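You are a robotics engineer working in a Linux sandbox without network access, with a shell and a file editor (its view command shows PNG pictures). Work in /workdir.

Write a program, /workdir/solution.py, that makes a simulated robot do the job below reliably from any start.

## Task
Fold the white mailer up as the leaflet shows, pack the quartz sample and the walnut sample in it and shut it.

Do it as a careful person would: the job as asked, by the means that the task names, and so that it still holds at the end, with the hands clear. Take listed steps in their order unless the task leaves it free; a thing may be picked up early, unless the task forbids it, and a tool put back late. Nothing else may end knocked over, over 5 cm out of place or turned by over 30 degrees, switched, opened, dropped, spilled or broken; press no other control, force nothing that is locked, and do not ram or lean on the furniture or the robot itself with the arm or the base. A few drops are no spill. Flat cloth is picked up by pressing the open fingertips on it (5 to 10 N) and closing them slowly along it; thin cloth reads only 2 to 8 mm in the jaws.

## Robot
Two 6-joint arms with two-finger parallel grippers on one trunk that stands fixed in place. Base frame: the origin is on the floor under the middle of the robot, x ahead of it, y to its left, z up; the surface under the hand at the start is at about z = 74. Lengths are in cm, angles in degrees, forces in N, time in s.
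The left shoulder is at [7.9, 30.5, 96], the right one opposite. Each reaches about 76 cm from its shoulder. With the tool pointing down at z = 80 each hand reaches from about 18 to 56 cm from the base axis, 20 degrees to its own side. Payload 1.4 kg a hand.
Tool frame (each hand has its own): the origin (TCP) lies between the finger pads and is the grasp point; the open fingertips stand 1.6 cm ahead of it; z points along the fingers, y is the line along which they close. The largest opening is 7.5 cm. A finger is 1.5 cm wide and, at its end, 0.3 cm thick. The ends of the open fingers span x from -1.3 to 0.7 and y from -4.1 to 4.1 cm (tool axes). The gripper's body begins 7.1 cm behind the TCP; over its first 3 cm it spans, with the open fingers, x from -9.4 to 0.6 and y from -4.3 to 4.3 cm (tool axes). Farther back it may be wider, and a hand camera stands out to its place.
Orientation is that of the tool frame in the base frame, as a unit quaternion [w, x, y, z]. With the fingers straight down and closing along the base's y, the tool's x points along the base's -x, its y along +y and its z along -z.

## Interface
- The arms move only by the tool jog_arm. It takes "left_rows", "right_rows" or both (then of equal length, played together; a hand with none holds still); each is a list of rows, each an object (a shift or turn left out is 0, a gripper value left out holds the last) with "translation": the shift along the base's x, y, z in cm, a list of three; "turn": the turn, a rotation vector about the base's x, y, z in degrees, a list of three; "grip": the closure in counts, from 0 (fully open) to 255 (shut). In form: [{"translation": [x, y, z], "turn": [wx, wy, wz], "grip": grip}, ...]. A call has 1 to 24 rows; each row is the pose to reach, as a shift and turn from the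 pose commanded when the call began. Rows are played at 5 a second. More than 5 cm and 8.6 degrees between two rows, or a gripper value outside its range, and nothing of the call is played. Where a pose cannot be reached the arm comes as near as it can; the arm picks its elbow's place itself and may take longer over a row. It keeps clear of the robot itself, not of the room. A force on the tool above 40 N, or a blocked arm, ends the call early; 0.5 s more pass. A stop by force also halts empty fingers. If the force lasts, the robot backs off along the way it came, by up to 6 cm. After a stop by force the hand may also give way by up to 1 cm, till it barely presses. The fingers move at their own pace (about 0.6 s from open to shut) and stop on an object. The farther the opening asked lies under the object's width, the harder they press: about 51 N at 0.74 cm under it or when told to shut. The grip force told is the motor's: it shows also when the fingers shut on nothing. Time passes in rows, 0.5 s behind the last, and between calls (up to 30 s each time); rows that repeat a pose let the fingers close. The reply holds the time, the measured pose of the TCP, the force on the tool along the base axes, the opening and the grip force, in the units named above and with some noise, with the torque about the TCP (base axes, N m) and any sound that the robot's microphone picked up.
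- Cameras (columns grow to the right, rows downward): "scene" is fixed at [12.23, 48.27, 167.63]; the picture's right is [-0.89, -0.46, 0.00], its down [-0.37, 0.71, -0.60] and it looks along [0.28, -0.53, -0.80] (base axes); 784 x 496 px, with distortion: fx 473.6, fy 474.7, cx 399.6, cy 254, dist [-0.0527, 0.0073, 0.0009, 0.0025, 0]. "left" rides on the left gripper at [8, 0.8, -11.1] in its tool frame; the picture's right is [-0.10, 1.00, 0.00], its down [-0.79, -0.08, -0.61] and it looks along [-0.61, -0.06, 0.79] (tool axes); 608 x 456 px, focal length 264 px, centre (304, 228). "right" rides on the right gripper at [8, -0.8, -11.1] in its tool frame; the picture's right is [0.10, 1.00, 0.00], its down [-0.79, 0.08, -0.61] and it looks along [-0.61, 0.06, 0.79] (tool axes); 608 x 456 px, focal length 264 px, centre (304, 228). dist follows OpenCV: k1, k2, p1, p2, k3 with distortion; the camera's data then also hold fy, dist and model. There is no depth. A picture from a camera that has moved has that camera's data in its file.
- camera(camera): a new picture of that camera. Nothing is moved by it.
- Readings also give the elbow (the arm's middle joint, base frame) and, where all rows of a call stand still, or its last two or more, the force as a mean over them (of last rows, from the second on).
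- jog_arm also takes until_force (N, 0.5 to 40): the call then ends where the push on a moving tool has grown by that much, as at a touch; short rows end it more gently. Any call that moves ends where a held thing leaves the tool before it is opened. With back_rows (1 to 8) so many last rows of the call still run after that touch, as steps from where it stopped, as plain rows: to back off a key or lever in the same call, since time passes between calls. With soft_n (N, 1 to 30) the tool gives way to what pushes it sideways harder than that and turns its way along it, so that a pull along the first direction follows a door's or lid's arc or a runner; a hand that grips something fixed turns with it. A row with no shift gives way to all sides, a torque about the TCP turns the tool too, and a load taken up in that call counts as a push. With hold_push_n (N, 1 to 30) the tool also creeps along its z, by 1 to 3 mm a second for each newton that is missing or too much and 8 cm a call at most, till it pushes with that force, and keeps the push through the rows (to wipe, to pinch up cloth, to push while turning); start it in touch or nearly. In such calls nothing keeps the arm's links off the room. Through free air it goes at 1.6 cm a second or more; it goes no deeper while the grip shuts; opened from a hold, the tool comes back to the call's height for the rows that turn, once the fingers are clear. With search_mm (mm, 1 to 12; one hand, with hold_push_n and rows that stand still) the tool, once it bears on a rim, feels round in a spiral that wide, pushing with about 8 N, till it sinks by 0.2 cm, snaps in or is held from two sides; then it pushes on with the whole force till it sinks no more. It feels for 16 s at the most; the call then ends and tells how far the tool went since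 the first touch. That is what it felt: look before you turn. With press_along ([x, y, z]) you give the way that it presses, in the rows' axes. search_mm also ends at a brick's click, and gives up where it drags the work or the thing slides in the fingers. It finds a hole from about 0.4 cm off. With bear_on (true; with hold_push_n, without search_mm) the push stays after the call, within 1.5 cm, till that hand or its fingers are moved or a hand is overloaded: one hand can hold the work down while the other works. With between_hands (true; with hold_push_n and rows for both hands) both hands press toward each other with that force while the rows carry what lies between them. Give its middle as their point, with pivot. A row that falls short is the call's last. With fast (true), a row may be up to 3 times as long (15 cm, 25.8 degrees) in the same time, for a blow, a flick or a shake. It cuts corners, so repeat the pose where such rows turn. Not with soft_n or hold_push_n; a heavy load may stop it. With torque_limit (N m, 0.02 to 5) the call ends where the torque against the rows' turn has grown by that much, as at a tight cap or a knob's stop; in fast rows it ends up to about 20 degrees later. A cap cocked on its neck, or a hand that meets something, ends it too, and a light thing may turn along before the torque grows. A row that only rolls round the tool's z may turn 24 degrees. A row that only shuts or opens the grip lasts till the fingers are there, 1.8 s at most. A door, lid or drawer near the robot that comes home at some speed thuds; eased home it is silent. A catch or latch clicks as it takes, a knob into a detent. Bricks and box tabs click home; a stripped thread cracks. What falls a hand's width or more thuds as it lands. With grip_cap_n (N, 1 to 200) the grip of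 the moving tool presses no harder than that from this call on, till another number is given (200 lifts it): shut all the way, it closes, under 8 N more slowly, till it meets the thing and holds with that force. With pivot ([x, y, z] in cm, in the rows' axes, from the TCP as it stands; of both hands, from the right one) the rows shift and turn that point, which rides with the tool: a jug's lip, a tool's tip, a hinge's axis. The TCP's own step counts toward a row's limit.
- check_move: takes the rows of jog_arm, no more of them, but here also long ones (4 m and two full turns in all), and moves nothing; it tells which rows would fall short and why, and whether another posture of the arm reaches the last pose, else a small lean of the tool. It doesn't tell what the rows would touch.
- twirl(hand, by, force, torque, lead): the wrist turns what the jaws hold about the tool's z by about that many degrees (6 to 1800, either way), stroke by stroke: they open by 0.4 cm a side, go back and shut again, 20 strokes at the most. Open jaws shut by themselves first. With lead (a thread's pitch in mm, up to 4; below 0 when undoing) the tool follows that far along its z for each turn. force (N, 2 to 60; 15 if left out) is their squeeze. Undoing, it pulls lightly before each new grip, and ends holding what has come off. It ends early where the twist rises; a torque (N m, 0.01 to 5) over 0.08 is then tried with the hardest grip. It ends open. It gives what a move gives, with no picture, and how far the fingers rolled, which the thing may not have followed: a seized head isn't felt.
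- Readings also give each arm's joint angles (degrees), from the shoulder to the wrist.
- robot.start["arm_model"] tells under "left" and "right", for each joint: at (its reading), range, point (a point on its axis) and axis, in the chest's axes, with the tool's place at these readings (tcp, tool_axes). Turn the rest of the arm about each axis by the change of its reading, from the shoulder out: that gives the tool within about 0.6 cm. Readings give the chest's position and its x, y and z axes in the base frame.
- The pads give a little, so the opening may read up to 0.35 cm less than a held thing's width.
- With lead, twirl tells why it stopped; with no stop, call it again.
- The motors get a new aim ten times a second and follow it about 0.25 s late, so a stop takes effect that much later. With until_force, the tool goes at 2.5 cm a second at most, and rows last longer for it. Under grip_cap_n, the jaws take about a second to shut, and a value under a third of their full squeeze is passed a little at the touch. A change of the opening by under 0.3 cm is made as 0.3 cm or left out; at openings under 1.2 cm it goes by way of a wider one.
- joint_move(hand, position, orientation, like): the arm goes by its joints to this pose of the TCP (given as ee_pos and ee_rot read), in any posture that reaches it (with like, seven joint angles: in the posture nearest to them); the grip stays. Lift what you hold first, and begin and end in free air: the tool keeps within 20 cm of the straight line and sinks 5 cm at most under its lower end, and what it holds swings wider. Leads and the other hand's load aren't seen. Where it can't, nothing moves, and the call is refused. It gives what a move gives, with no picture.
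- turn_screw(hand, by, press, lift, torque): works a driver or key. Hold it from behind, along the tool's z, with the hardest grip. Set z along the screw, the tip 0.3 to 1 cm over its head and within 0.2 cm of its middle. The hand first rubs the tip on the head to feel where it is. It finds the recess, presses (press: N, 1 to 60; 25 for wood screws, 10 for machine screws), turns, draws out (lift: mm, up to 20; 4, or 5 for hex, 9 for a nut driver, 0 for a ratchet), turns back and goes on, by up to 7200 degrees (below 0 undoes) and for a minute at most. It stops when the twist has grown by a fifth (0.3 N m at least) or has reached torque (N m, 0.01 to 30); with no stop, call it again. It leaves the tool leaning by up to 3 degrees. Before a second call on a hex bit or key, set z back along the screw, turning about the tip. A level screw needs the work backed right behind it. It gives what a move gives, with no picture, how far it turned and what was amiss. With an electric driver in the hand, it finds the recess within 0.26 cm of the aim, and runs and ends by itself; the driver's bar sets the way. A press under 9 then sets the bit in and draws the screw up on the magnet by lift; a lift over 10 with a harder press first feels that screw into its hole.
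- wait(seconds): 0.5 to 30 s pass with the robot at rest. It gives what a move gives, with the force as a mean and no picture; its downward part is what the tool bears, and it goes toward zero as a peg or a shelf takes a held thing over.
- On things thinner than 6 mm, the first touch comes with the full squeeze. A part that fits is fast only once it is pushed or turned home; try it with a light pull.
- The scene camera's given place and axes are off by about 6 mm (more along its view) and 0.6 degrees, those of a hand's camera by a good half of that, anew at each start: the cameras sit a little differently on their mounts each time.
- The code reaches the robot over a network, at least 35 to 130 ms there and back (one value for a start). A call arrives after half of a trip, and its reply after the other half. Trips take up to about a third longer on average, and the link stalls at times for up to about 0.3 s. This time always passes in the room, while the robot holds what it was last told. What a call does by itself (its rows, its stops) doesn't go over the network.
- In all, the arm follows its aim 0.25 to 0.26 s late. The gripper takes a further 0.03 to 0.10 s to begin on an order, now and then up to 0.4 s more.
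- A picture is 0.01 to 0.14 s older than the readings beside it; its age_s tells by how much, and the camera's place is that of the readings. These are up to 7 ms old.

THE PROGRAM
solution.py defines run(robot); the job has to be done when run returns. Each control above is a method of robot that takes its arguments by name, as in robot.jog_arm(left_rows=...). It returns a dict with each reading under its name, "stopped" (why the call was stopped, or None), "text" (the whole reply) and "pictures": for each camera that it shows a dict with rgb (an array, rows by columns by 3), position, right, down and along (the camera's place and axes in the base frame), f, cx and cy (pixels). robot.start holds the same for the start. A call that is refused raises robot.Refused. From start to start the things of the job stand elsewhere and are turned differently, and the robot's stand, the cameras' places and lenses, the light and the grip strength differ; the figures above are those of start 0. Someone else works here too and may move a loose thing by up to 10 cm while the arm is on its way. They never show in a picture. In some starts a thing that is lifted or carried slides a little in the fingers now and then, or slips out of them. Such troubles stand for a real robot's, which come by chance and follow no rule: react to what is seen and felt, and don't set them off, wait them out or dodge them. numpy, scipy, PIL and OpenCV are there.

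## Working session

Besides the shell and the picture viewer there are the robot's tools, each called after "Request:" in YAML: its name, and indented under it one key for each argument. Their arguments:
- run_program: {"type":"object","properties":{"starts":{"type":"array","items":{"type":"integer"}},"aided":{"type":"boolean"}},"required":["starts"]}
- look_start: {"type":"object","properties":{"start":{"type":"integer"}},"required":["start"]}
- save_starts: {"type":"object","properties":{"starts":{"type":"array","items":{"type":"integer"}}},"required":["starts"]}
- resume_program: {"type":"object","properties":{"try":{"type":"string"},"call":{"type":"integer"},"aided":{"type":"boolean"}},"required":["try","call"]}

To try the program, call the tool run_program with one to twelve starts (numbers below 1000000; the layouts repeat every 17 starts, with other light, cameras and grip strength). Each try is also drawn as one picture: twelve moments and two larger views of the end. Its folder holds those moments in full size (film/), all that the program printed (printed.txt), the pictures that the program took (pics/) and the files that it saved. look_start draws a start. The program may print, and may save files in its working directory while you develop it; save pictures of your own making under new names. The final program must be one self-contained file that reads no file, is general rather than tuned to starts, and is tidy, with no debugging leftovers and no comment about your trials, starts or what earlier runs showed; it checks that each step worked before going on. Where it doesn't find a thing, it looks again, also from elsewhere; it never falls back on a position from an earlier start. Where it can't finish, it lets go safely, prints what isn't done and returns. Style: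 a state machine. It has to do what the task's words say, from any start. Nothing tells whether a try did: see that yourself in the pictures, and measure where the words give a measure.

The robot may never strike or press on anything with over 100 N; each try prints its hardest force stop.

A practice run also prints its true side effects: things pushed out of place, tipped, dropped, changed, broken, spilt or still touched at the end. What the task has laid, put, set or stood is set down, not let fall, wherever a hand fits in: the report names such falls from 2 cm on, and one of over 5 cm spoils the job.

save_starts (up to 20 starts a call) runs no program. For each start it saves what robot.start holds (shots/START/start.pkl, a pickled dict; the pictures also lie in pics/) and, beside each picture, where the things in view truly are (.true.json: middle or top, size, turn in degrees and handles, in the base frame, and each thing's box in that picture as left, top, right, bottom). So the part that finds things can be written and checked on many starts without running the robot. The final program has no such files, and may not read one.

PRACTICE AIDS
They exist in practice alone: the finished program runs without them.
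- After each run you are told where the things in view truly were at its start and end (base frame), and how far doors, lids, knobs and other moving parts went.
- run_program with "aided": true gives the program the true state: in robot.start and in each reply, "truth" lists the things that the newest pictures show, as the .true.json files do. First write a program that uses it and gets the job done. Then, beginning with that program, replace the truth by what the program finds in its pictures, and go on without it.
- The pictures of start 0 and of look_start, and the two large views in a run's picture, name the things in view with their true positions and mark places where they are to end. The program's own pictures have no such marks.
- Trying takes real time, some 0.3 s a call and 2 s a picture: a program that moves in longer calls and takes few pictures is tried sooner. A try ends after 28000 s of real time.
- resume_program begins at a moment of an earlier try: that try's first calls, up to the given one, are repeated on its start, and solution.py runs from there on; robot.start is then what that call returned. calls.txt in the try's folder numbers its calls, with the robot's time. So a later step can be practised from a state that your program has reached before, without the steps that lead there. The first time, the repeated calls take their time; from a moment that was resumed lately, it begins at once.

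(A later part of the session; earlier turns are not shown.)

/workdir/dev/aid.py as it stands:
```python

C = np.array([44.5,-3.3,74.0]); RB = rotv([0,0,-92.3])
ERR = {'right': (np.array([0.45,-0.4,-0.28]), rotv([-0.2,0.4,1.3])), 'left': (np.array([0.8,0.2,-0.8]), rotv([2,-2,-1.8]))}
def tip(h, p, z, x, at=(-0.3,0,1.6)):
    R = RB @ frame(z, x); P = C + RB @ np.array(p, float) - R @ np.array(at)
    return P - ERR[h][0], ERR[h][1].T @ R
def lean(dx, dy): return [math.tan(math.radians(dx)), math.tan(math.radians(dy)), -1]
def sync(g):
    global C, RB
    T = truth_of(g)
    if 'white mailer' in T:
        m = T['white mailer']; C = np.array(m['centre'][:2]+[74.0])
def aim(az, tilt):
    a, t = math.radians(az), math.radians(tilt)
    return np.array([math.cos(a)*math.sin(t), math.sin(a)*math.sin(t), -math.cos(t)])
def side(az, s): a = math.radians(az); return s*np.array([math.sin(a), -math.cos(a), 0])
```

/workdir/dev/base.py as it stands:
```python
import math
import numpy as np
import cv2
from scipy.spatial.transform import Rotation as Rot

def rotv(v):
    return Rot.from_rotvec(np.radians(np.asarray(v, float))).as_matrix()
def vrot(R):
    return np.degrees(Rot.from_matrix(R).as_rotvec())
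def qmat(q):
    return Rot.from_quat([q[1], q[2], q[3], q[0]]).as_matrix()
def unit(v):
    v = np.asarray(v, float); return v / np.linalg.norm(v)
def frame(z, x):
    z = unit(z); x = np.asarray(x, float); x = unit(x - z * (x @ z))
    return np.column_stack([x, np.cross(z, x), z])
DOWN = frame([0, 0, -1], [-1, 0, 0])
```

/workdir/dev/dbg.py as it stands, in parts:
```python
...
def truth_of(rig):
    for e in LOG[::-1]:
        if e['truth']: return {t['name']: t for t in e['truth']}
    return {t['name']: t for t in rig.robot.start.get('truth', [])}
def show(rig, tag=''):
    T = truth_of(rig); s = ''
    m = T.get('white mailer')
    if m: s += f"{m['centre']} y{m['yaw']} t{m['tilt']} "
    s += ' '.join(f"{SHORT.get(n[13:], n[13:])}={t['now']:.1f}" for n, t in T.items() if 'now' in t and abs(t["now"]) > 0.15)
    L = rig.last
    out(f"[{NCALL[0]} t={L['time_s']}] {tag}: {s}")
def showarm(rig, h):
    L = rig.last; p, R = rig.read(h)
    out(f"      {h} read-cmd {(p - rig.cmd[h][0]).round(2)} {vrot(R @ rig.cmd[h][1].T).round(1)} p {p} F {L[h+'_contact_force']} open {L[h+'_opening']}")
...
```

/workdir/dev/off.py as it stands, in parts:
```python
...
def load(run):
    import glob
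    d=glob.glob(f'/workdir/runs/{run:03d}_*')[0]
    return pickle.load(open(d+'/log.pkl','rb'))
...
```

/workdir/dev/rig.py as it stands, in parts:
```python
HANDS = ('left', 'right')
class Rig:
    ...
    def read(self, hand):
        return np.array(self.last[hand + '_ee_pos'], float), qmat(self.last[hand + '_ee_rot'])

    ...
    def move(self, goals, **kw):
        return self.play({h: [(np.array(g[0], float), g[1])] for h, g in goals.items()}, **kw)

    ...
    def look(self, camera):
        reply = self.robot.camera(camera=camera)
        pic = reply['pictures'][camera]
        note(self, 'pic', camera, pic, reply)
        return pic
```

```bash
cd /workdir; cut -c1-200 $(ls -d runs/* | tail -1)/out.txt
```

```text
      right read-cmd [-0.24  0.01  1.28] [ 0.8  1.  -0.3] p [43.57 -8.94 75.6 ] F [-3.9, -8.4, 29.9] open 7.5
      left read-cmd [-0.02  0.14  0.17] [ 0.5 -0.1 -0.2] p [44.25 18.3  76.85] F [-0.4, 0.3, 0.7] open 5.1
      left read-cmd [-0.04  1.64 -0.41] [ 4.4 -0.5 -0.9] p [44.13 17.21 76.67] F [0.0, 6.1, 0.5] open 5.16
[6 t=11.1] : [44.5, -3.3, 74.1] y-92.0 t0 lo=0.3
[7 t=12.6] (0.6, array([-23.02,   0.  ])): [44.5, -3.3, 74.1] y-92.0 t0 
      left read-cmd [-0.1   0.24 -0.3 ] [ 0.8 -0.2 -0.4] p [44.07 15.83 77.58] F [0.1, 1.4, -1.4] open 5.1
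[8 t=13.7] (1.4, array([-23.02,   0.  ])): [44.5, -3.2, 74.1] y-92.0 t0 
      left read-cmd [ 0.02  0.19 -0.22] [ 0.7 -0.4 -0.3] p [44.19 15.78 78.46] F [3.6, 0.5, -0.6] open 5.1
[9 t=14.7] (2.2, array([-23.02,   0.  ])): [44.5, -3.2, 74.1] y-92.0 t0 
      left read-cmd [-0.05  0.19 -0.29] [ 0.7 -0.1 -0.3] p [44.12 15.78 79.19] F [-0.2, -0.3, -1.5] open 5.1
[10 t=16.0] (3.0, array([-23.02,   0.  ])): [44.5, -3.2, 74.1] y-92.0 t0 
      left read-cmd [-0.01  0.07 -0.22] [0.5 0.2 0.1] p [44.17 16.06 80.06] F [1.8, -0.5, -2.4] open 5.1
[11 t=17.0] (3.8, array([-23.02,   0.  ])): [44.5, -3.2, 74.1] y-92.0 t0 
      left read-cmd [-0.01  0.07 -0.2 ] [0.5 0.3 0.1] p [44.17 16.06 80.88] F [0.0, -0.6, -1.4] open 5.1
[12 t=18.1] (4.6, array([-23.02,   0.  ])): [44.5, -3.2, 74.1] y-92.0 t0 
      left read-cmd [ 0.02  0.01 -0.3 ] [ 0.6  0.2 -0. ] p [44.2  16.   81.58] F [0.0, -0.3, -1.5] open 5.1
[13 t=19.1] (5.4, array([-23.02,   0.  ])): [44.5, -3.2, 74.1] y-92.0 t0 
      left read-cmd [-0.01  0.01 -0.26] [ 0.6  0.2 -0. ] p [44.17 16.   82.42] F [-0.7, 0.5, -1.8] open 5.1
[14 t=20.2] (6.2, array([-23.02,   0.  ])): [44.5, -3.2, 74.1] y-92.0 t0 
      left read-cmd [-0.03  0.05 -0.24] [0.6 0.3 0.1] p [44.15 16.04 83.24] F [-1.4, -0.9, -0.9] open 5.1
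[15 t=21.2] (7.0, array([-23.02,   0.  ])): [44.5, -3.2, 74.1] y-92.0 t0 
      left read-cmd [-0.01  0.02 -0.27] [ 0.6  0.2 -0. ] p [44.17 16.01 84.01] F [0.6, 0.5, -0.4] open 5.1
[17 t=25.6] free: [44.5, -3.2, 74.1] y-92.0 t0 
[18 t=36.2] : [44.5, -3.2, 74.1] y-92.0 t0 
[19 t=46.9] : [44.5, -3.2, 74.1] y-92.0 t0 
```

```bash
cd /workdir; cat > dev/e3.py <<'EOF'
def resync(g):
    global C, RB
    m = truth_of(g)['white mailer']; C = np.array(m['centre'][:2]+[74.0]); RB = rotv([0,0,m['yaw']])
def main(g):
    global C, RB
    for h in HANDS: ERR[h] = (np.zeros(3), np.eye(3))
    resync(g)
    zl, xl = lean(0, 0), [0,-1,0]
    g.move({'left': tip('left',[0,0,4],zl,xl),'right':([35,-30,92],DOWN)}, grip={'left':0,'right':255}); g.look('left')
    g.move({'left': tip('left',[0,0,-2],zl,xl)}, step=1, until_force=10); showarm(g,'left')
    p,R = g.read('left'); g.move({'left':(p-[0,0,0.7],R)},hold=1); showarm(g,'left'); show(g)
    p,R = g.cmd['left']
    g.move({'left':(p+[-6,0,0],R)},step=1); showarm(g,'left'); show(g,'drag 6')
    g.move({'left':(p+[-6,0,0],rotv([0,0,-20])@R)},turn=4); showarm(g,'left'); show(g,'turn 20')
    g.move({'left':(p+[-11.5,0,0],rotv([0,0,-20])@R)},step=1); showarm(g,'left'); show(g,'drag 11.5')
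    g.move({'left':(p+[-10.5,0,4],rotv([0,0,-20])@R)},step=1); show(g,'up'); g.look('left'); g.look('scene')
EOF
cat dev/base.py dev/kin.py dev/rig.py dev/dbg.py dev/aid.py dev/e3.py > solution.py
```

```text
(no output)
```

Request:
run_program:
  starts: [9]
  aided: true

```text
start 9: the program ran to its end; ended at 15 s after 10 calls; force stops 0; side effects: none; picture: runs/015_start9/film.png
truly, at the start (base frame, cm): white mailer middle [46.0, 2.8, 74.1], turned -70.0 degrees; quartz sample middle [51.6, 32.4, 74.9], turned -130.0 degrees; white mailer inside top [46.4, 2.9, 74.3], turned -70.0 degrees; walnut sample middle [49.1, -35.9, 74.9], turned 84.0 degrees; white mailer left inner wall middle [39.3, 21.5, 74.1], turned to 0.0 degrees (shut 90.0, open 0.0); white mailer left wall top middle [40.5, 18.3, 74.1], turned to 0.0 degrees (shut 90.0, open 0.0); white mailer left outer wall middle [41.6, 15.0, 74.1], turned to -0.0 degrees (shut 90.0, open 0.0); white mailer left front ear middle [33.8, 11.2, 74.1], turned to -0.0 degrees (shut 90.0, open 0.0); white mailer left back ear middle [50.1, 17.0, 74.1], turned to 0.0 degrees (shut 90.0, open 0.0)
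truly, at the end (base frame, cm): white mailer middle [38.1, 1.6, 74.2], turned -76.0 degrees; quartz sample middle [51.6, 32.4, 74.9], turned -130.0 degrees; white mailer inside top [38.5, 1.7, 74.3], turned -76.0 degrees; walnut sample middle [49.1, -35.9, 74.9], turned 84.0 degrees; white mailer front wall middle [29.6, -0.6, 74.2], turned to 0.0 degrees (shut 90.0, open 0.0); white mailer back wall middle [46.6, 3.7, 74.2], turned to 0.0 degrees (shut 90.0, open 0.0); white mailer left outer wall middle [34.9, 14.2, 74.2], turned to 0.0 degrees (shut 90.0, open 0.0); white mailer left front ear middle [26.7, 11.1, 74.2], turned to 0.0 degrees (shut 90.0, open 0.0); white mailer left back ear middle [43.5, 15.3, 74.2], turned to 0.0 degrees (shut 90.0, open 0.0); white mailer left wall top middle [34.0, 17.5, 74.2], turned to 0.0 degrees (shut 90.0, open 0.0); white mailer right outer wall middle [41.3, -11.0, 74.2], turned to -0.0 degrees (shut 90.0, open 0.0); white mailer right front ear middle [32.6, -12.2, 74.2], turned to 0.0 degrees (shut 90.0, open 0.0); white mailer right back ear middle [49.4, -7.9, 74.2], turned to 0.0 degrees (shut 90.0, open 0.0); white mailer left inner wall middle [33.2, 20.9, 74.2], turned to -0.0 degrees (shut 90.0, open 0.0); white mailer right wall top middle [42.1, -14.4, 74.1], turned to 0.0 degrees (shut 90.0, open 0.0); white mailer lid middle [55.0, 5.8, 74.2], turned to -0.0 degrees (shut 90.0, open 0.0)
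truly, parts that move: white mailer left inner wall turns from 90 (shut) to 0 (open) degrees: 0 at the start, 0 to 0 on the way, -0 at the end; white mailer left wall top turns from 90 (shut) to 0 (open) degrees: 0 at the start, 0 to 0 on the way, 0 at the end; white mailer left outer wall turns from 90 (shut) to 0 (open) degrees: -0 at the start, -0 to -0 on the way, 0 at the end; white mailer left front ear turns from 90 (shut) to 0 (open) degrees: -0 at the start, -0 to -0 on the way, 0 at the end; white mailer left back ear turns from 90 (shut) to 0 (open) degrees: 0 at the start, 0 to 0 on the way, 0 at the end; white mailer front wall turns from 90 (shut) to 0 (open) degrees: 0 at the start, 0 to 0 on the way, 0 at the end; white mailer back wall turns from 90 (shut) to 0 (open) degrees: -0 at the start, -0 to -0 on the way, 0 at the end; white mailer right outer wall turns from 90 (shut) to 0 (open) degrees: -0 at the start, -0 to -0 on the way, -0 at the end
```

```bash
cd /workdir; cut -c1-200 $(ls -d runs/* | tail -1)/out.txt
```

```text
   ! 3 stopped in row 5 (left hand): the force on the tool changed by as much as was asked; the commanded pose now lies on the row's line, as far along as the tool got {'stopped in row 5 (left hand)':
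      left read-cmd [0. 0. 0.] [0. 0. 0.] p [45.61  2.56 76.33] F [-1.1, 0.9, 1.9] open 7.5
      left read-cmd [0.   0.06 0.54] [-0.4  0.1  0.1] p [45.61  2.62 76.17] F [-3.9, 3.3, 6.8] open 7.48
[4 t=7.7] : [46.0, 2.8, 74.1] y-70.0 t0 
      left read-cmd [ 2.33 -0.58  0.39] [-0.9 -5.4  1.1] p [41.94  1.98 76.02] F [7.0, -1.6, 10.6] open 7.5
[5 t=9.5] drag 6: [43.6, 2.2, 74.1] y-71.0 t0 
      left read-cmd [ 2.01 -0.74  0.42] [-1.6 -5.   2. ] p [41.62  1.82 76.05] F [2.3, 2.3, 10.6] open 7.48
[6 t=11.0] turn 20: [42.4, 2.0, 74.1] y-73.0 t0 
      left read-cmd [ 2.6  -1.22  0.37] [-2.6 -6.   1.8] p [36.71  1.34 76.  ] F [7.4, -0.2, 11.3] open 7.48
[7 t=12.8] drag 11.5: [38.6, 1.4, 74.1] y-75.0 t0 
[8 t=14.5] up: [38.1, 1.6, 74.2] y-76.0 t0 
```

```bash
cd /workdir && ls dev runs pics 2>/dev/null | head -100
```

```text
dev:
aid.py
base.py
cam.py
dbg.py
e1.py
e2.py
e3.py
kin.py
mont.py
off.py
rig.py

pics:
a.png
leaf.png
m0.png
m1.png
m2.png

runs:
002_start15
003_start15
004_start15
005_start15
006_start15
007_start15
008_start15
009_start15
010_start15
011_start15
012_start15
013_start15
014_start15
015_start9
```

```bash
cd /workdir && for f in base kin rig dbg aid e3 cam off; do echo "#### $f"; cat dev/$f.py; done
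```

```text
#### base
import math
import numpy as np
import cv2
from scipy.spatial.transform import Rotation as Rot

def rotv(v):
    return Rot.from_rotvec(np.radians(np.asarray(v, float))).as_matrix()
def vrot(R):
    return np.degrees(Rot.from_matrix(R).as_rotvec())
def qmat(q):
    return Rot.from_quat([q[1], q[2], q[3], q[0]]).as_matrix()
def unit(v):
    v = np.asarray(v, float); return v / np.linalg.norm(v)
def frame(z, x):
    z = unit(z); x = np.asarray(x, float); x = unit(x - z * (x @ z))
    return np.column_stack([x, np.cross(z, x), z])
DOWN = frame([0, 0, -1], [-1, 0, 0])
#### kin

# ---- arm kinematics
BASE = {'left': np.array([6.0, 30.0, 96.0]), 'right': np.array([6.0, -30.0, 96.0])}
L0, L1, L2, L3, ELBOW_OFF = 2.0, 26.4, 25.23, 7.4, 13.77
WRIST = np.array([-4.45, 0.0, -16.6])
LOW = np.array([-148, -88, 2, -88, -88, -118.0])
HIGH = np.array([173, 118, 175, 88, 88, 118.0])

def ik(hand, p, R):
    """Joint angles (yaw, shoulder, elbow, pitch, side, roll), or None out of reach."""
    w = p + R @ WRIST - BASE[hand]
    yaw = math.atan2(w[1], w[0])
    c, s = math.cos(yaw), math.sin(yaw)
    A = np.array([[c, s, 0], [-s, c, 0], [0, 0, 1]]) @ R
    z = A[:, 2]
    side = math.asin(max(-1, min(1, z[1])))
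    pitch = math.atan2(z[0], z[2]) % (2 * math.pi)
    n = np.array([math.cos(pitch), 0, -math.sin(pitch)])
    roll = math.atan2(-(n @ A[:, 1]), n @ A[:, 0])
    r = math.hypot(w[0], w[1]) - L0 - L3 * math.sin(pitch)
    h = w[2] - L3 * math.cos(pitch)
    d2 = r * r + h * h
    k = (d2 - L1 * L1 - L2 * L2) / (2 * L1 * L2)
    if abs(k) > 1:
        return None
    bend = math.acos(k)
    sh = math.atan2(r, h) - math.atan2(L2 * math.sin(bend), L1 + L2 * k)
    q = np.degrees([yaw, sh, bend, pitch - sh - bend, side, roll])
    q[2] += ELBOW_OFF
    q[3] -= ELBOW_OFF
    return q

def margin(hand, p, R):
    q = ik(hand, np.asarray(p, float), R)
    if q is None:
        return -90.0
    return float(min((q - LOW).min(), (HIGH - q).min(), q[2] - ELBOW_OFF - 10))
#### rig

HANDS = ('left', 'right')

class Rig:
    """Moves the hands along absolute poses and keeps track of what is commanded."""
    def __init__(self, robot):
        self.robot = robot
        self.last = robot.start
        self.cmd = {h: self.read(h) for h in HANDS}
        self.heard = []

    def read(self, hand):
        return np.array(self.last[hand + '_ee_pos'], float), qmat(self.last[hand + '_ee_rot'])

    def play(self, paths, step=3.0, turn=7.0, grip=None, hold=0, **kw):
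        """paths: for each hand a list of (p, R) of equal length."""
        hands = list(paths)
        rows = {h: [] for h in hands}
        prev = {h: self.cmd[h] for h in hands}
        for k in range(len(paths[hands[0]])):
            n = 1
            for h in hands:
                p, R = paths[h][k]
                n = max(n, np.linalg.norm(p - prev[h][0]) / step, np.linalg.norm(vrot(R @ prev[h][1].T)) / turn)
            n = int(math.ceil(n - 1e-6))
            for h in hands:
                (p0, R0), (p, R) = prev[h], paths[h][k]
                w = vrot(R @ R0.T)
                rows[h] += [(p0 + (p - p0) * i / n, rotv(w * i / n) @ R0) for i in range(1, n + 1)]
                prev[h] = (np.array(p, float), R)
        for h in hands:
            rows[h] += [rows[h][-1]] * hold
            m = min(margin(h, *r) for r in rows[h])
            if m < 0: print('WARN unreachable', h, round(m, 1), rows[h][-1][0].round(1))
        total = len(rows[hands[0]])
        for k in range(0, total, 24):
            args = {}
            for h in hands:
                pc, Rc = self.cmd[h]
                part = rows[h][k:k + 24]
                args[h + '_rows'] = [dict(translation=(p - pc).tolist(), turn=vrot(R @ Rc.T).tolist()) for p, R in part]
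                if grip and h in grip:
                    for row in args[h + '_rows']:
                        row['grip'] = int(grip[h])
                self.cmd[h] = part[-1]
            self.last = self.robot.jog_arm(**args, **kw)
            note(self, 'jog')
            short = any('reach' in key for key in self.last)
            if self.last['stopped'] or short or 'hold_push_n' in kw:
                for h in hands:
                    self.cmd[h] = self.read(h)
            if self.last['stopped'] or short:
                return False
        return True

    def move(self, goals, **kw):
        return self.play({h: [(np.array(g[0], float), g[1])] for h, g in goals.items()}, **kw)

    def grip(self, grips, **kw):
        return self.move({h: self.cmd[h] for h in grips}, grip=grips, **kw)

    def wait(self, s):
        self.last = self.robot.wait(seconds=s)
        note(self, 'wait')

    def look(self, camera):
        reply = self.robot.camera(camera=camera)
        pic = reply['pictures'][camera]
        note(self, 'pic', camera, pic, reply)
        return pic
#### dbg

import pickle, atexit
LOG = []
NCALL = [0]
KNOWN = ('stopped','text','time_s','pictures','truth','chest position','chest axes','taken')
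def note(rig, kind, camera=None, pic=None, reply=None):
    NCALL[0] += 1
    r = reply or rig.last
    e = dict(kind=kind, n=NCALL[0], camera=camera, pic=pic, truth=r.get('truth'), cmd=dict(rig.cmd), last={k: v for k, v in rig.last.items() if k not in ('pictures','truth','arm_model')})
    LOG.append(e)
    if kind != 'pic':
        extra = {k: v for k, v in r.items() if k not in KNOWN and not any(k.endswith(s) for s in ('ee_pos','ee_rot','contact_force','moment','opening','grasp_force','joint angles','elbow','mean force',"tool's z of"))}
        if extra or r['stopped']: out('   !', NCALL[0], r['stopped'], extra)
OUT = []
def out(*a):
    OUT.append(' '.join(str(x) for x in a))
    open('out.txt', 'w').write('\n'.join(OUT) + '\n')
def dump():
    pickle.dump(LOG, open('log.pkl', 'wb'))
SHORT = {'front wall':'F','back wall':'B','left front ear':'lfe','right front ear':'rfe','left back ear':'lbe','right back ear':'rbe','left outer wall':'lo','left wall top':'lt','left inner wall':'li','right outer wall':'ro','right wall top':'rt','right inner wall':'ri','left lid wing':'lw','right lid wing':'rw'}
def truth_of(rig):
    for e in LOG[::-1]:
        if e['truth']: return {t['name']: t for t in e['truth']}
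    return {t['name']: t for t in rig.robot.start.get('truth', [])}
def show(rig, tag=''):
    T = truth_of(rig); s = ''
    m = T.get('white mailer')
    if m: s += f"{m['centre']} y{m['yaw']} t{m['tilt']} "
    s += ' '.join(f"{SHORT.get(n[13:], n[13:])}={t['now']:.1f}" for n, t in T.items() if 'now' in t and abs(t["now"]) > 0.15)
    L = rig.last
    out(f"[{NCALL[0]} t={L['time_s']}] {tag}: {s}")
def showarm(rig, h):
    L = rig.last; p, R = rig.read(h)
    out(f"      {h} read-cmd {(p - rig.cmd[h][0]).round(2)} {vrot(R @ rig.cmd[h][1].T).round(1)} p {p} F {L[h+'_contact_force']} open {L[h+'_opening']}")
def run(robot):
    try:
        main(Rig(robot))
    finally:
        dump()
#### aid

C = np.array([44.5,-3.3,74.0]); RB = rotv([0,0,-92.3])
ERR = {'right': (np.array([0.45,-0.4,-0.28]), rotv([-0.2,0.4,1.3])), 'left': (np.array([0.8,0.2,-0.8]), rotv([2,-2,-1.8]))}
def tip(h, p, z, x, at=(-0.3,0,1.6)):
    R = RB @ frame(z, x); P = C + RB @ np.array(p, float) - R @ np.array(at)
    return P - ERR[h][0], ERR[h][1].T @ R
def lean(dx, dy): return [math.tan(math.radians(dx)), math.tan(math.radians(dy)), -1]
def sync(g):
    global C, RB
    T = truth_of(g)
    if 'white mailer' in T:
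        m = T['white mailer']; C = np.array(m['centre'][:2]+[74.0])
def aim(az, tilt):
    a, t = math.radians(az), math.radians(tilt)
    return np.array([math.cos(a)*math.sin(t), math.sin(a)*math.sin(t), -math.cos(t)])
def side(az, s): a = math.radians(az); return s*np.array([math.sin(a), -math.cos(a), 0])
#### e3
def resync(g):
    global C, RB
    m = truth_of(g)['white mailer']; C = np.array(m['centre'][:2]+[74.0]); RB = rotv([0,0,m['yaw']])
def main(g):
    global C, RB
    for h in HANDS: ERR[h] = (np.zeros(3), np.eye(3))
    resync(g)
    zl, xl = lean(0, 0), [0,-1,0]
    g.move({'left': tip('left',[0,0,4],zl,xl),'right':([35,-30,92],DOWN)}, grip={'left':0,'right':255}); g.look('left')
    g.move({'left': tip('left',[0,0,-2],zl,xl)}, step=1, until_force=10); showarm(g,'left')
    p,R = g.read('left'); g.move({'left':(p-[0,0,0.7],R)},hold=1); showarm(g,'left'); show(g)
    p,R = g.cmd['left']
    g.move({'left':(p+[-6,0,0],R)},step=1); showarm(g,'left'); show(g,'drag 6')
    g.move({'left':(p+[-6,0,0],rotv([0,0,-20])@R)},turn=4); showarm(g,'left'); show(g,'turn 20')
    g.move({'left':(p+[-11.5,0,0],rotv([0,0,-20])@R)},step=1); showarm(g,'left'); show(g,'drag 11.5')
    g.move({'left':(p+[-10.5,0,4],rotv([0,0,-20])@R)},step=1); show(g,'up'); g.look('left'); g.look('scene')
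#### cam

class Cam:
    """A picture with its camera; R holds right, down and along as columns."""
    def __init__(self, pic):
        self.rgb = pic['rgb']
        self.p = np.array(pic['position'], float)
        u, _, vt = np.linalg.svd(np.column_stack([pic['right'], pic['down'], pic['along']]))
        self.R = u @ vt
        self.f = np.array([pic['f'], pic.get('fy', pic['f'])], float)
        self.c = np.array([pic['cx'], pic['cy']], float) - 0.5
        self.dist = np.array(pic.get('dist', np.zeros(5)), float)

    def project(self, P, p=None, R=None):
        q = (P - (self.p if p is None else p)) @ (self.R if R is None else R)
        depth = q[..., 2]
        xy = q[..., :2] / np.maximum(depth, 1e-3)[..., None]
        if self.dist.any():
            k1, k2, p1, p2, k3 = self.dist
            x, y = np.clip(xy[..., 0], -1.5, 1.5), np.clip(xy[..., 1], -1.5, 1.5)
            r2 = x * x + y * y
            k = 1 + r2 * (k1 + r2 * (k2 + r2 * k3))
            xy = np.stack([x * k + 2 * p1 * x * y + p2 * (r2 + 2 * x * x), y * k + p1 * (r2 + 2 * y * y) + 2 * p2 * x * y], -1)
        return xy * self.f + self.c, depth
#### off
import sys,os,pickle,json
for f in ('base','kin','cam'): exec(open(f'/workdir/dev/{f}.py').read())
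def load(run):
    import glob
    d=glob.glob(f'/workdir/runs/{run:03d}_*')[0]
    return pickle.load(open(d+'/log.pkl','rb'))
def rectify(cam,c,Rb,ext=(-26,26,-14,32),s=25,z=0.0):
    xs=np.arange(ext[0],ext[1],1/s); ys=np.arange(ext[3],ext[2],-1/s)
    X,Y=np.meshgrid(xs,ys); P=np.stack([X,Y,np.full_like(X,z)],-1)@Rb.T+c
    uv,d=cam.project(P); uv[d<1]=-100
    return cv2.remap(cam.rgb,uv[...,0].astype('f4'),uv[...,1].astype('f4'),cv2.INTER_CUBIC)
def save(name,rgb): cv2.imwrite('/workdir/pics/'+name,np.ascontiguousarray(rgb[...,::-1]))
```

View /workdir/start0/pics/000_scene.png

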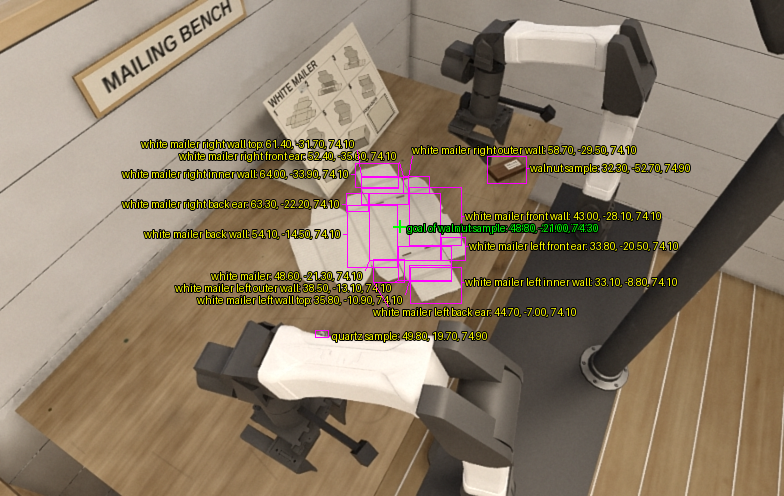

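View /workdir/pics/leaf.png

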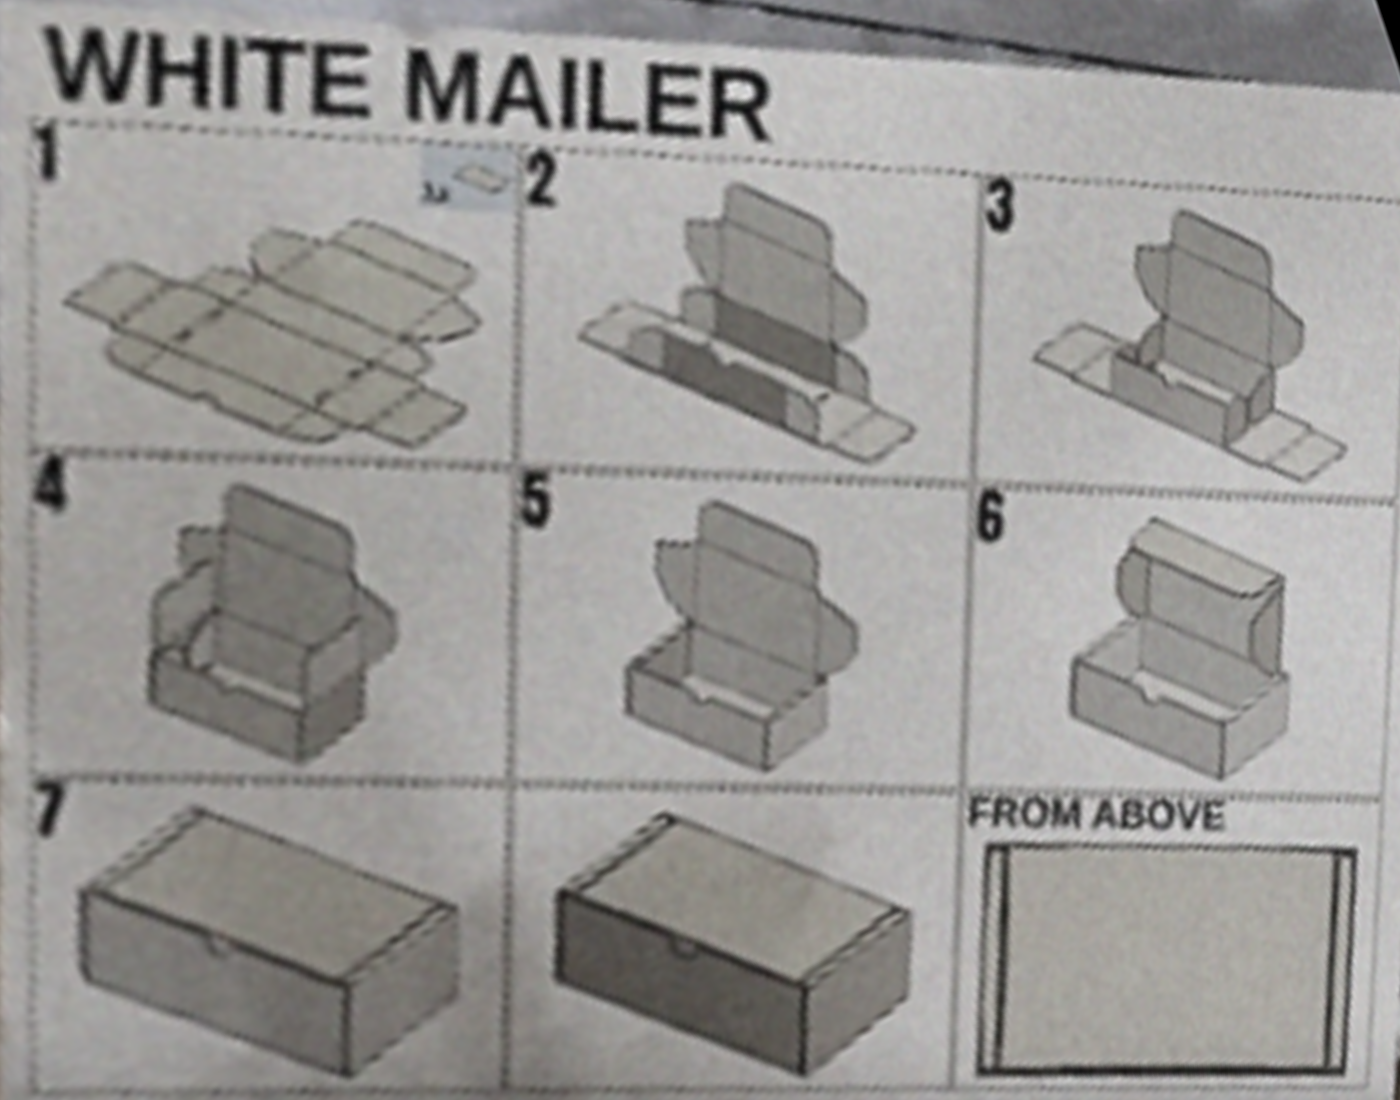

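```bash
cd /workdir && cat runs/015_start9/out.txt; cat runs/015_start9/calls.txt; ls runs/015_start9 runs/015_start9/pics; python3 -c "
import json
d=json.load(open('shots/9/pics/000_scene.true.json'))
print(json.dumps(d)[:3500])"; python3 - <<'E'
import pickle
s=pickle.load(open('/workdir/shots/9/start.pkl','rb'))
print(s.keys())
print(s['text'][:3000])
E
```

```text
   ! 3 stopped in row 5 (left hand): the force on the tool changed by as much as was asked; the commanded pose now lies on the row's line, as far along as the tool got {'stopped in row 5 (left hand)': "the force on the tool changed by as much as was asked; the commanded pose now lies on the row's line, as far along as the tool got"}
      left read-cmd [0. 0. 0.] [0. 0. 0.] p [45.61  2.56 76.33] F [-1.1, 0.9, 1.9] open 7.5
      left read-cmd [0.   0.06 0.54] [-0.4  0.1  0.1] p [45.61  2.62 76.17] F [-3.9, 3.3, 6.8] open 7.48
[4 t=7.7] : [46.0, 2.8, 74.1] y-70.0 t0 
      left read-cmd [ 2.33 -0.58  0.39] [-0.9 -5.4  1.1] p [41.94  1.98 76.02] F [7.0, -1.6, 10.6] open 7.5
[5 t=9.5] drag 6: [43.6, 2.2, 74.1] y-71.0 t0 
      left read-cmd [ 2.01 -0.74  0.42] [-1.6 -5.   2. ] p [41.62  1.82 76.05] F [2.3, 2.3, 10.6] open 7.48
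[6 t=11.0] turn 20: [42.4, 2.0, 74.1] y-73.0 t0 
      left read-cmd [ 2.6  -1.22  0.37] [-2.6 -6.   1.8] p [36.71  1.34 76.  ] F [7.4, -0.2, 11.3] open 7.48
[7 t=12.8] drag 11.5: [38.6, 1.4, 74.1] y-75.0 t0 
[8 t=14.5] up: [38.1, 1.6, 74.2] y-76.0 t0 
1 4.0 s jog_arm
2 4.1 s camera
3 6.7 s jog_arm
4 7.7 s jog_arm
5 9.5 s jog_arm
6 11.0 s jog_arm
7 12.8 s jog_arm
8 14.5 s jog_arm
9 14.6 s camera
10 14.7 s camera
runs/015_start9:
calls.txt
film
film.png
log.pkl
out.txt
pics
printed.txt
solution.py

runs/015_start9/pics:
000_left.json
000_left.png
000_right.json
000_right.png
000_scene.json
000_scene.png
002_left.json
002_left.png
011_left.json
011_left.png
012_scene.json
012_scene.png
{"time_s": 0.0, "things": [{"name": "white mailer", "centre": [46.0, 2.8, 74.1], "size": [19.6, 11.3, 0.3], "yaw": -70.0, "tilt": 0, "foot_top_z": [74.0, 74.3], "box": [300, 246, 367, 292]}, {"name": "quartz sample", "centre": [51.6, 32.4, 74.9], "size": [10.0, 5.0, 1.8], "yaw": -130.0, "tilt": 0, "foot_top_z": [74.0, 75.8], "box": [280, 184, 303, 216]}, {"name": "white mailer inside", "top": [46.4, 2.9, 74.3], "size": [15.2, 8.6], "yaw": -70.0}, {"name": "walnut sample", "centre": [49.1, -35.9, 74.9], "size": [10.0, 5.0, 1.8], "yaw": 84.0, "tilt": 0, "foot_top_z": [74.0, 75.8], "box": [459, 346, 500, 391]}, {"name": "white mailer left inner wall", "centre": [39.3, 21.5, 74.1], "handles": [[38.5, 23.7, 74.1]], "moves": "turns", "axis": [0.94, 0.33, 0.0], "pivot": [40.3, 18.6, 74.1], "now": 0.0, "shut_open": [90.0, 0.0], "box": [255, 230, 301, 267]}, {"name": "white mailer left wall top", "centre": [40.5, 18.3, 74.1], "moves": "turns", "axis": [0.94, 0.33, 0.0], "pivot": [40.6, 18.0, 74.1], "now": 0.0, "shut_open": [90.0, 0.0], "box": [275, 238, 303, 268]}, {"name": "white mailer left outer wall",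 "centre": [41.6, 15.0, 74.1], "moves": "turns", "axis": [0.94, 0.33, 0.0], "pivot": [42.7, 12.0, 74.1], "now": -0.0, "shut_open": [90.0, 0.0], "box": [277, 237, 325, 278]}, {"name": "white mailer left front ear", "centre": [33.8, 11.2, 74.1], "handles": [[33.5, 13.1, 74.1]], "moves": "turns", "axis": [0.94, 0.33, 0.0], "pivot": [34.4, 8.7, 74.1], "now": -0.0, "shut_open": [90.0, 0.0], "box": [271, 272, 300, 296]}, {"name": "white mailer left back ear", "centre": [50.1, 17.0, 74.1], "handles": [[49.1, 18.7, 74.1]], "moves": "turns", "axis": [0.94, 0.33, 0.0], "pivot": [51.2, 14.7, 74.1], "now": 0.0, "shut_open": [90.0, 0.0], "box": [310, 227, 339, 245]}]}
dict_keys(['stopped', 'text', 'time_s', 'left_ee_pos', 'left_ee_rot', 'left_contact_force', 'left_moment', 'left_opening', 'left_grasp_force', 'left_joint angles', 'left_elbow', 'right_ee_pos', 'right_ee_rot', 'right_contact_force', 'right_moment', 'right_opening', 'right_grasp_force', 'right_joint angles', 'right_elbow', 'chest position', 'chest axes', 'pictures', 'arm_model'])
time_s: 0.0
left_ee_pos: [25.85, 47.01, 95.16]
left_ee_rot: [-0.002, -0.003, 1.0, 0.003]
left_contact_force: [-0.1, 0.1, -0.8]
left_moment: [0.03, 0.04, 0.0]
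left_opening: 7.5
left_grasp_force: 0.1
left_joint angles: [-34.8, 5.6, 0.0, 105.2, 69.2, 90.4, -34.6]
left_elbow: [9.81, 32.6, 122.3]
right_ee_pos: [33.19, -51.86, 95.23]
right_ee_rot: [0.003, 0.003, 1.0, -0.005]
right_contact_force: [-0.2, 0.3, -0.5]
right_moment: [-0.03, 0.03, 0.0]
right_opening: 7.5
right_grasp_force: 0.1
right_joint angles: [-34.5, 24.6, 0.0, 80.9, 74.0, 90.4, -34.2]
right_elbow: [16.72, -37.29, 120.0]
chest position: [0.01, -0.02, 96.0]
chest axes: [[1.0, -0.0002, 0.0], [0.0002, 1.0, 0.0], [0.0, 0.0, 1.0]]
```

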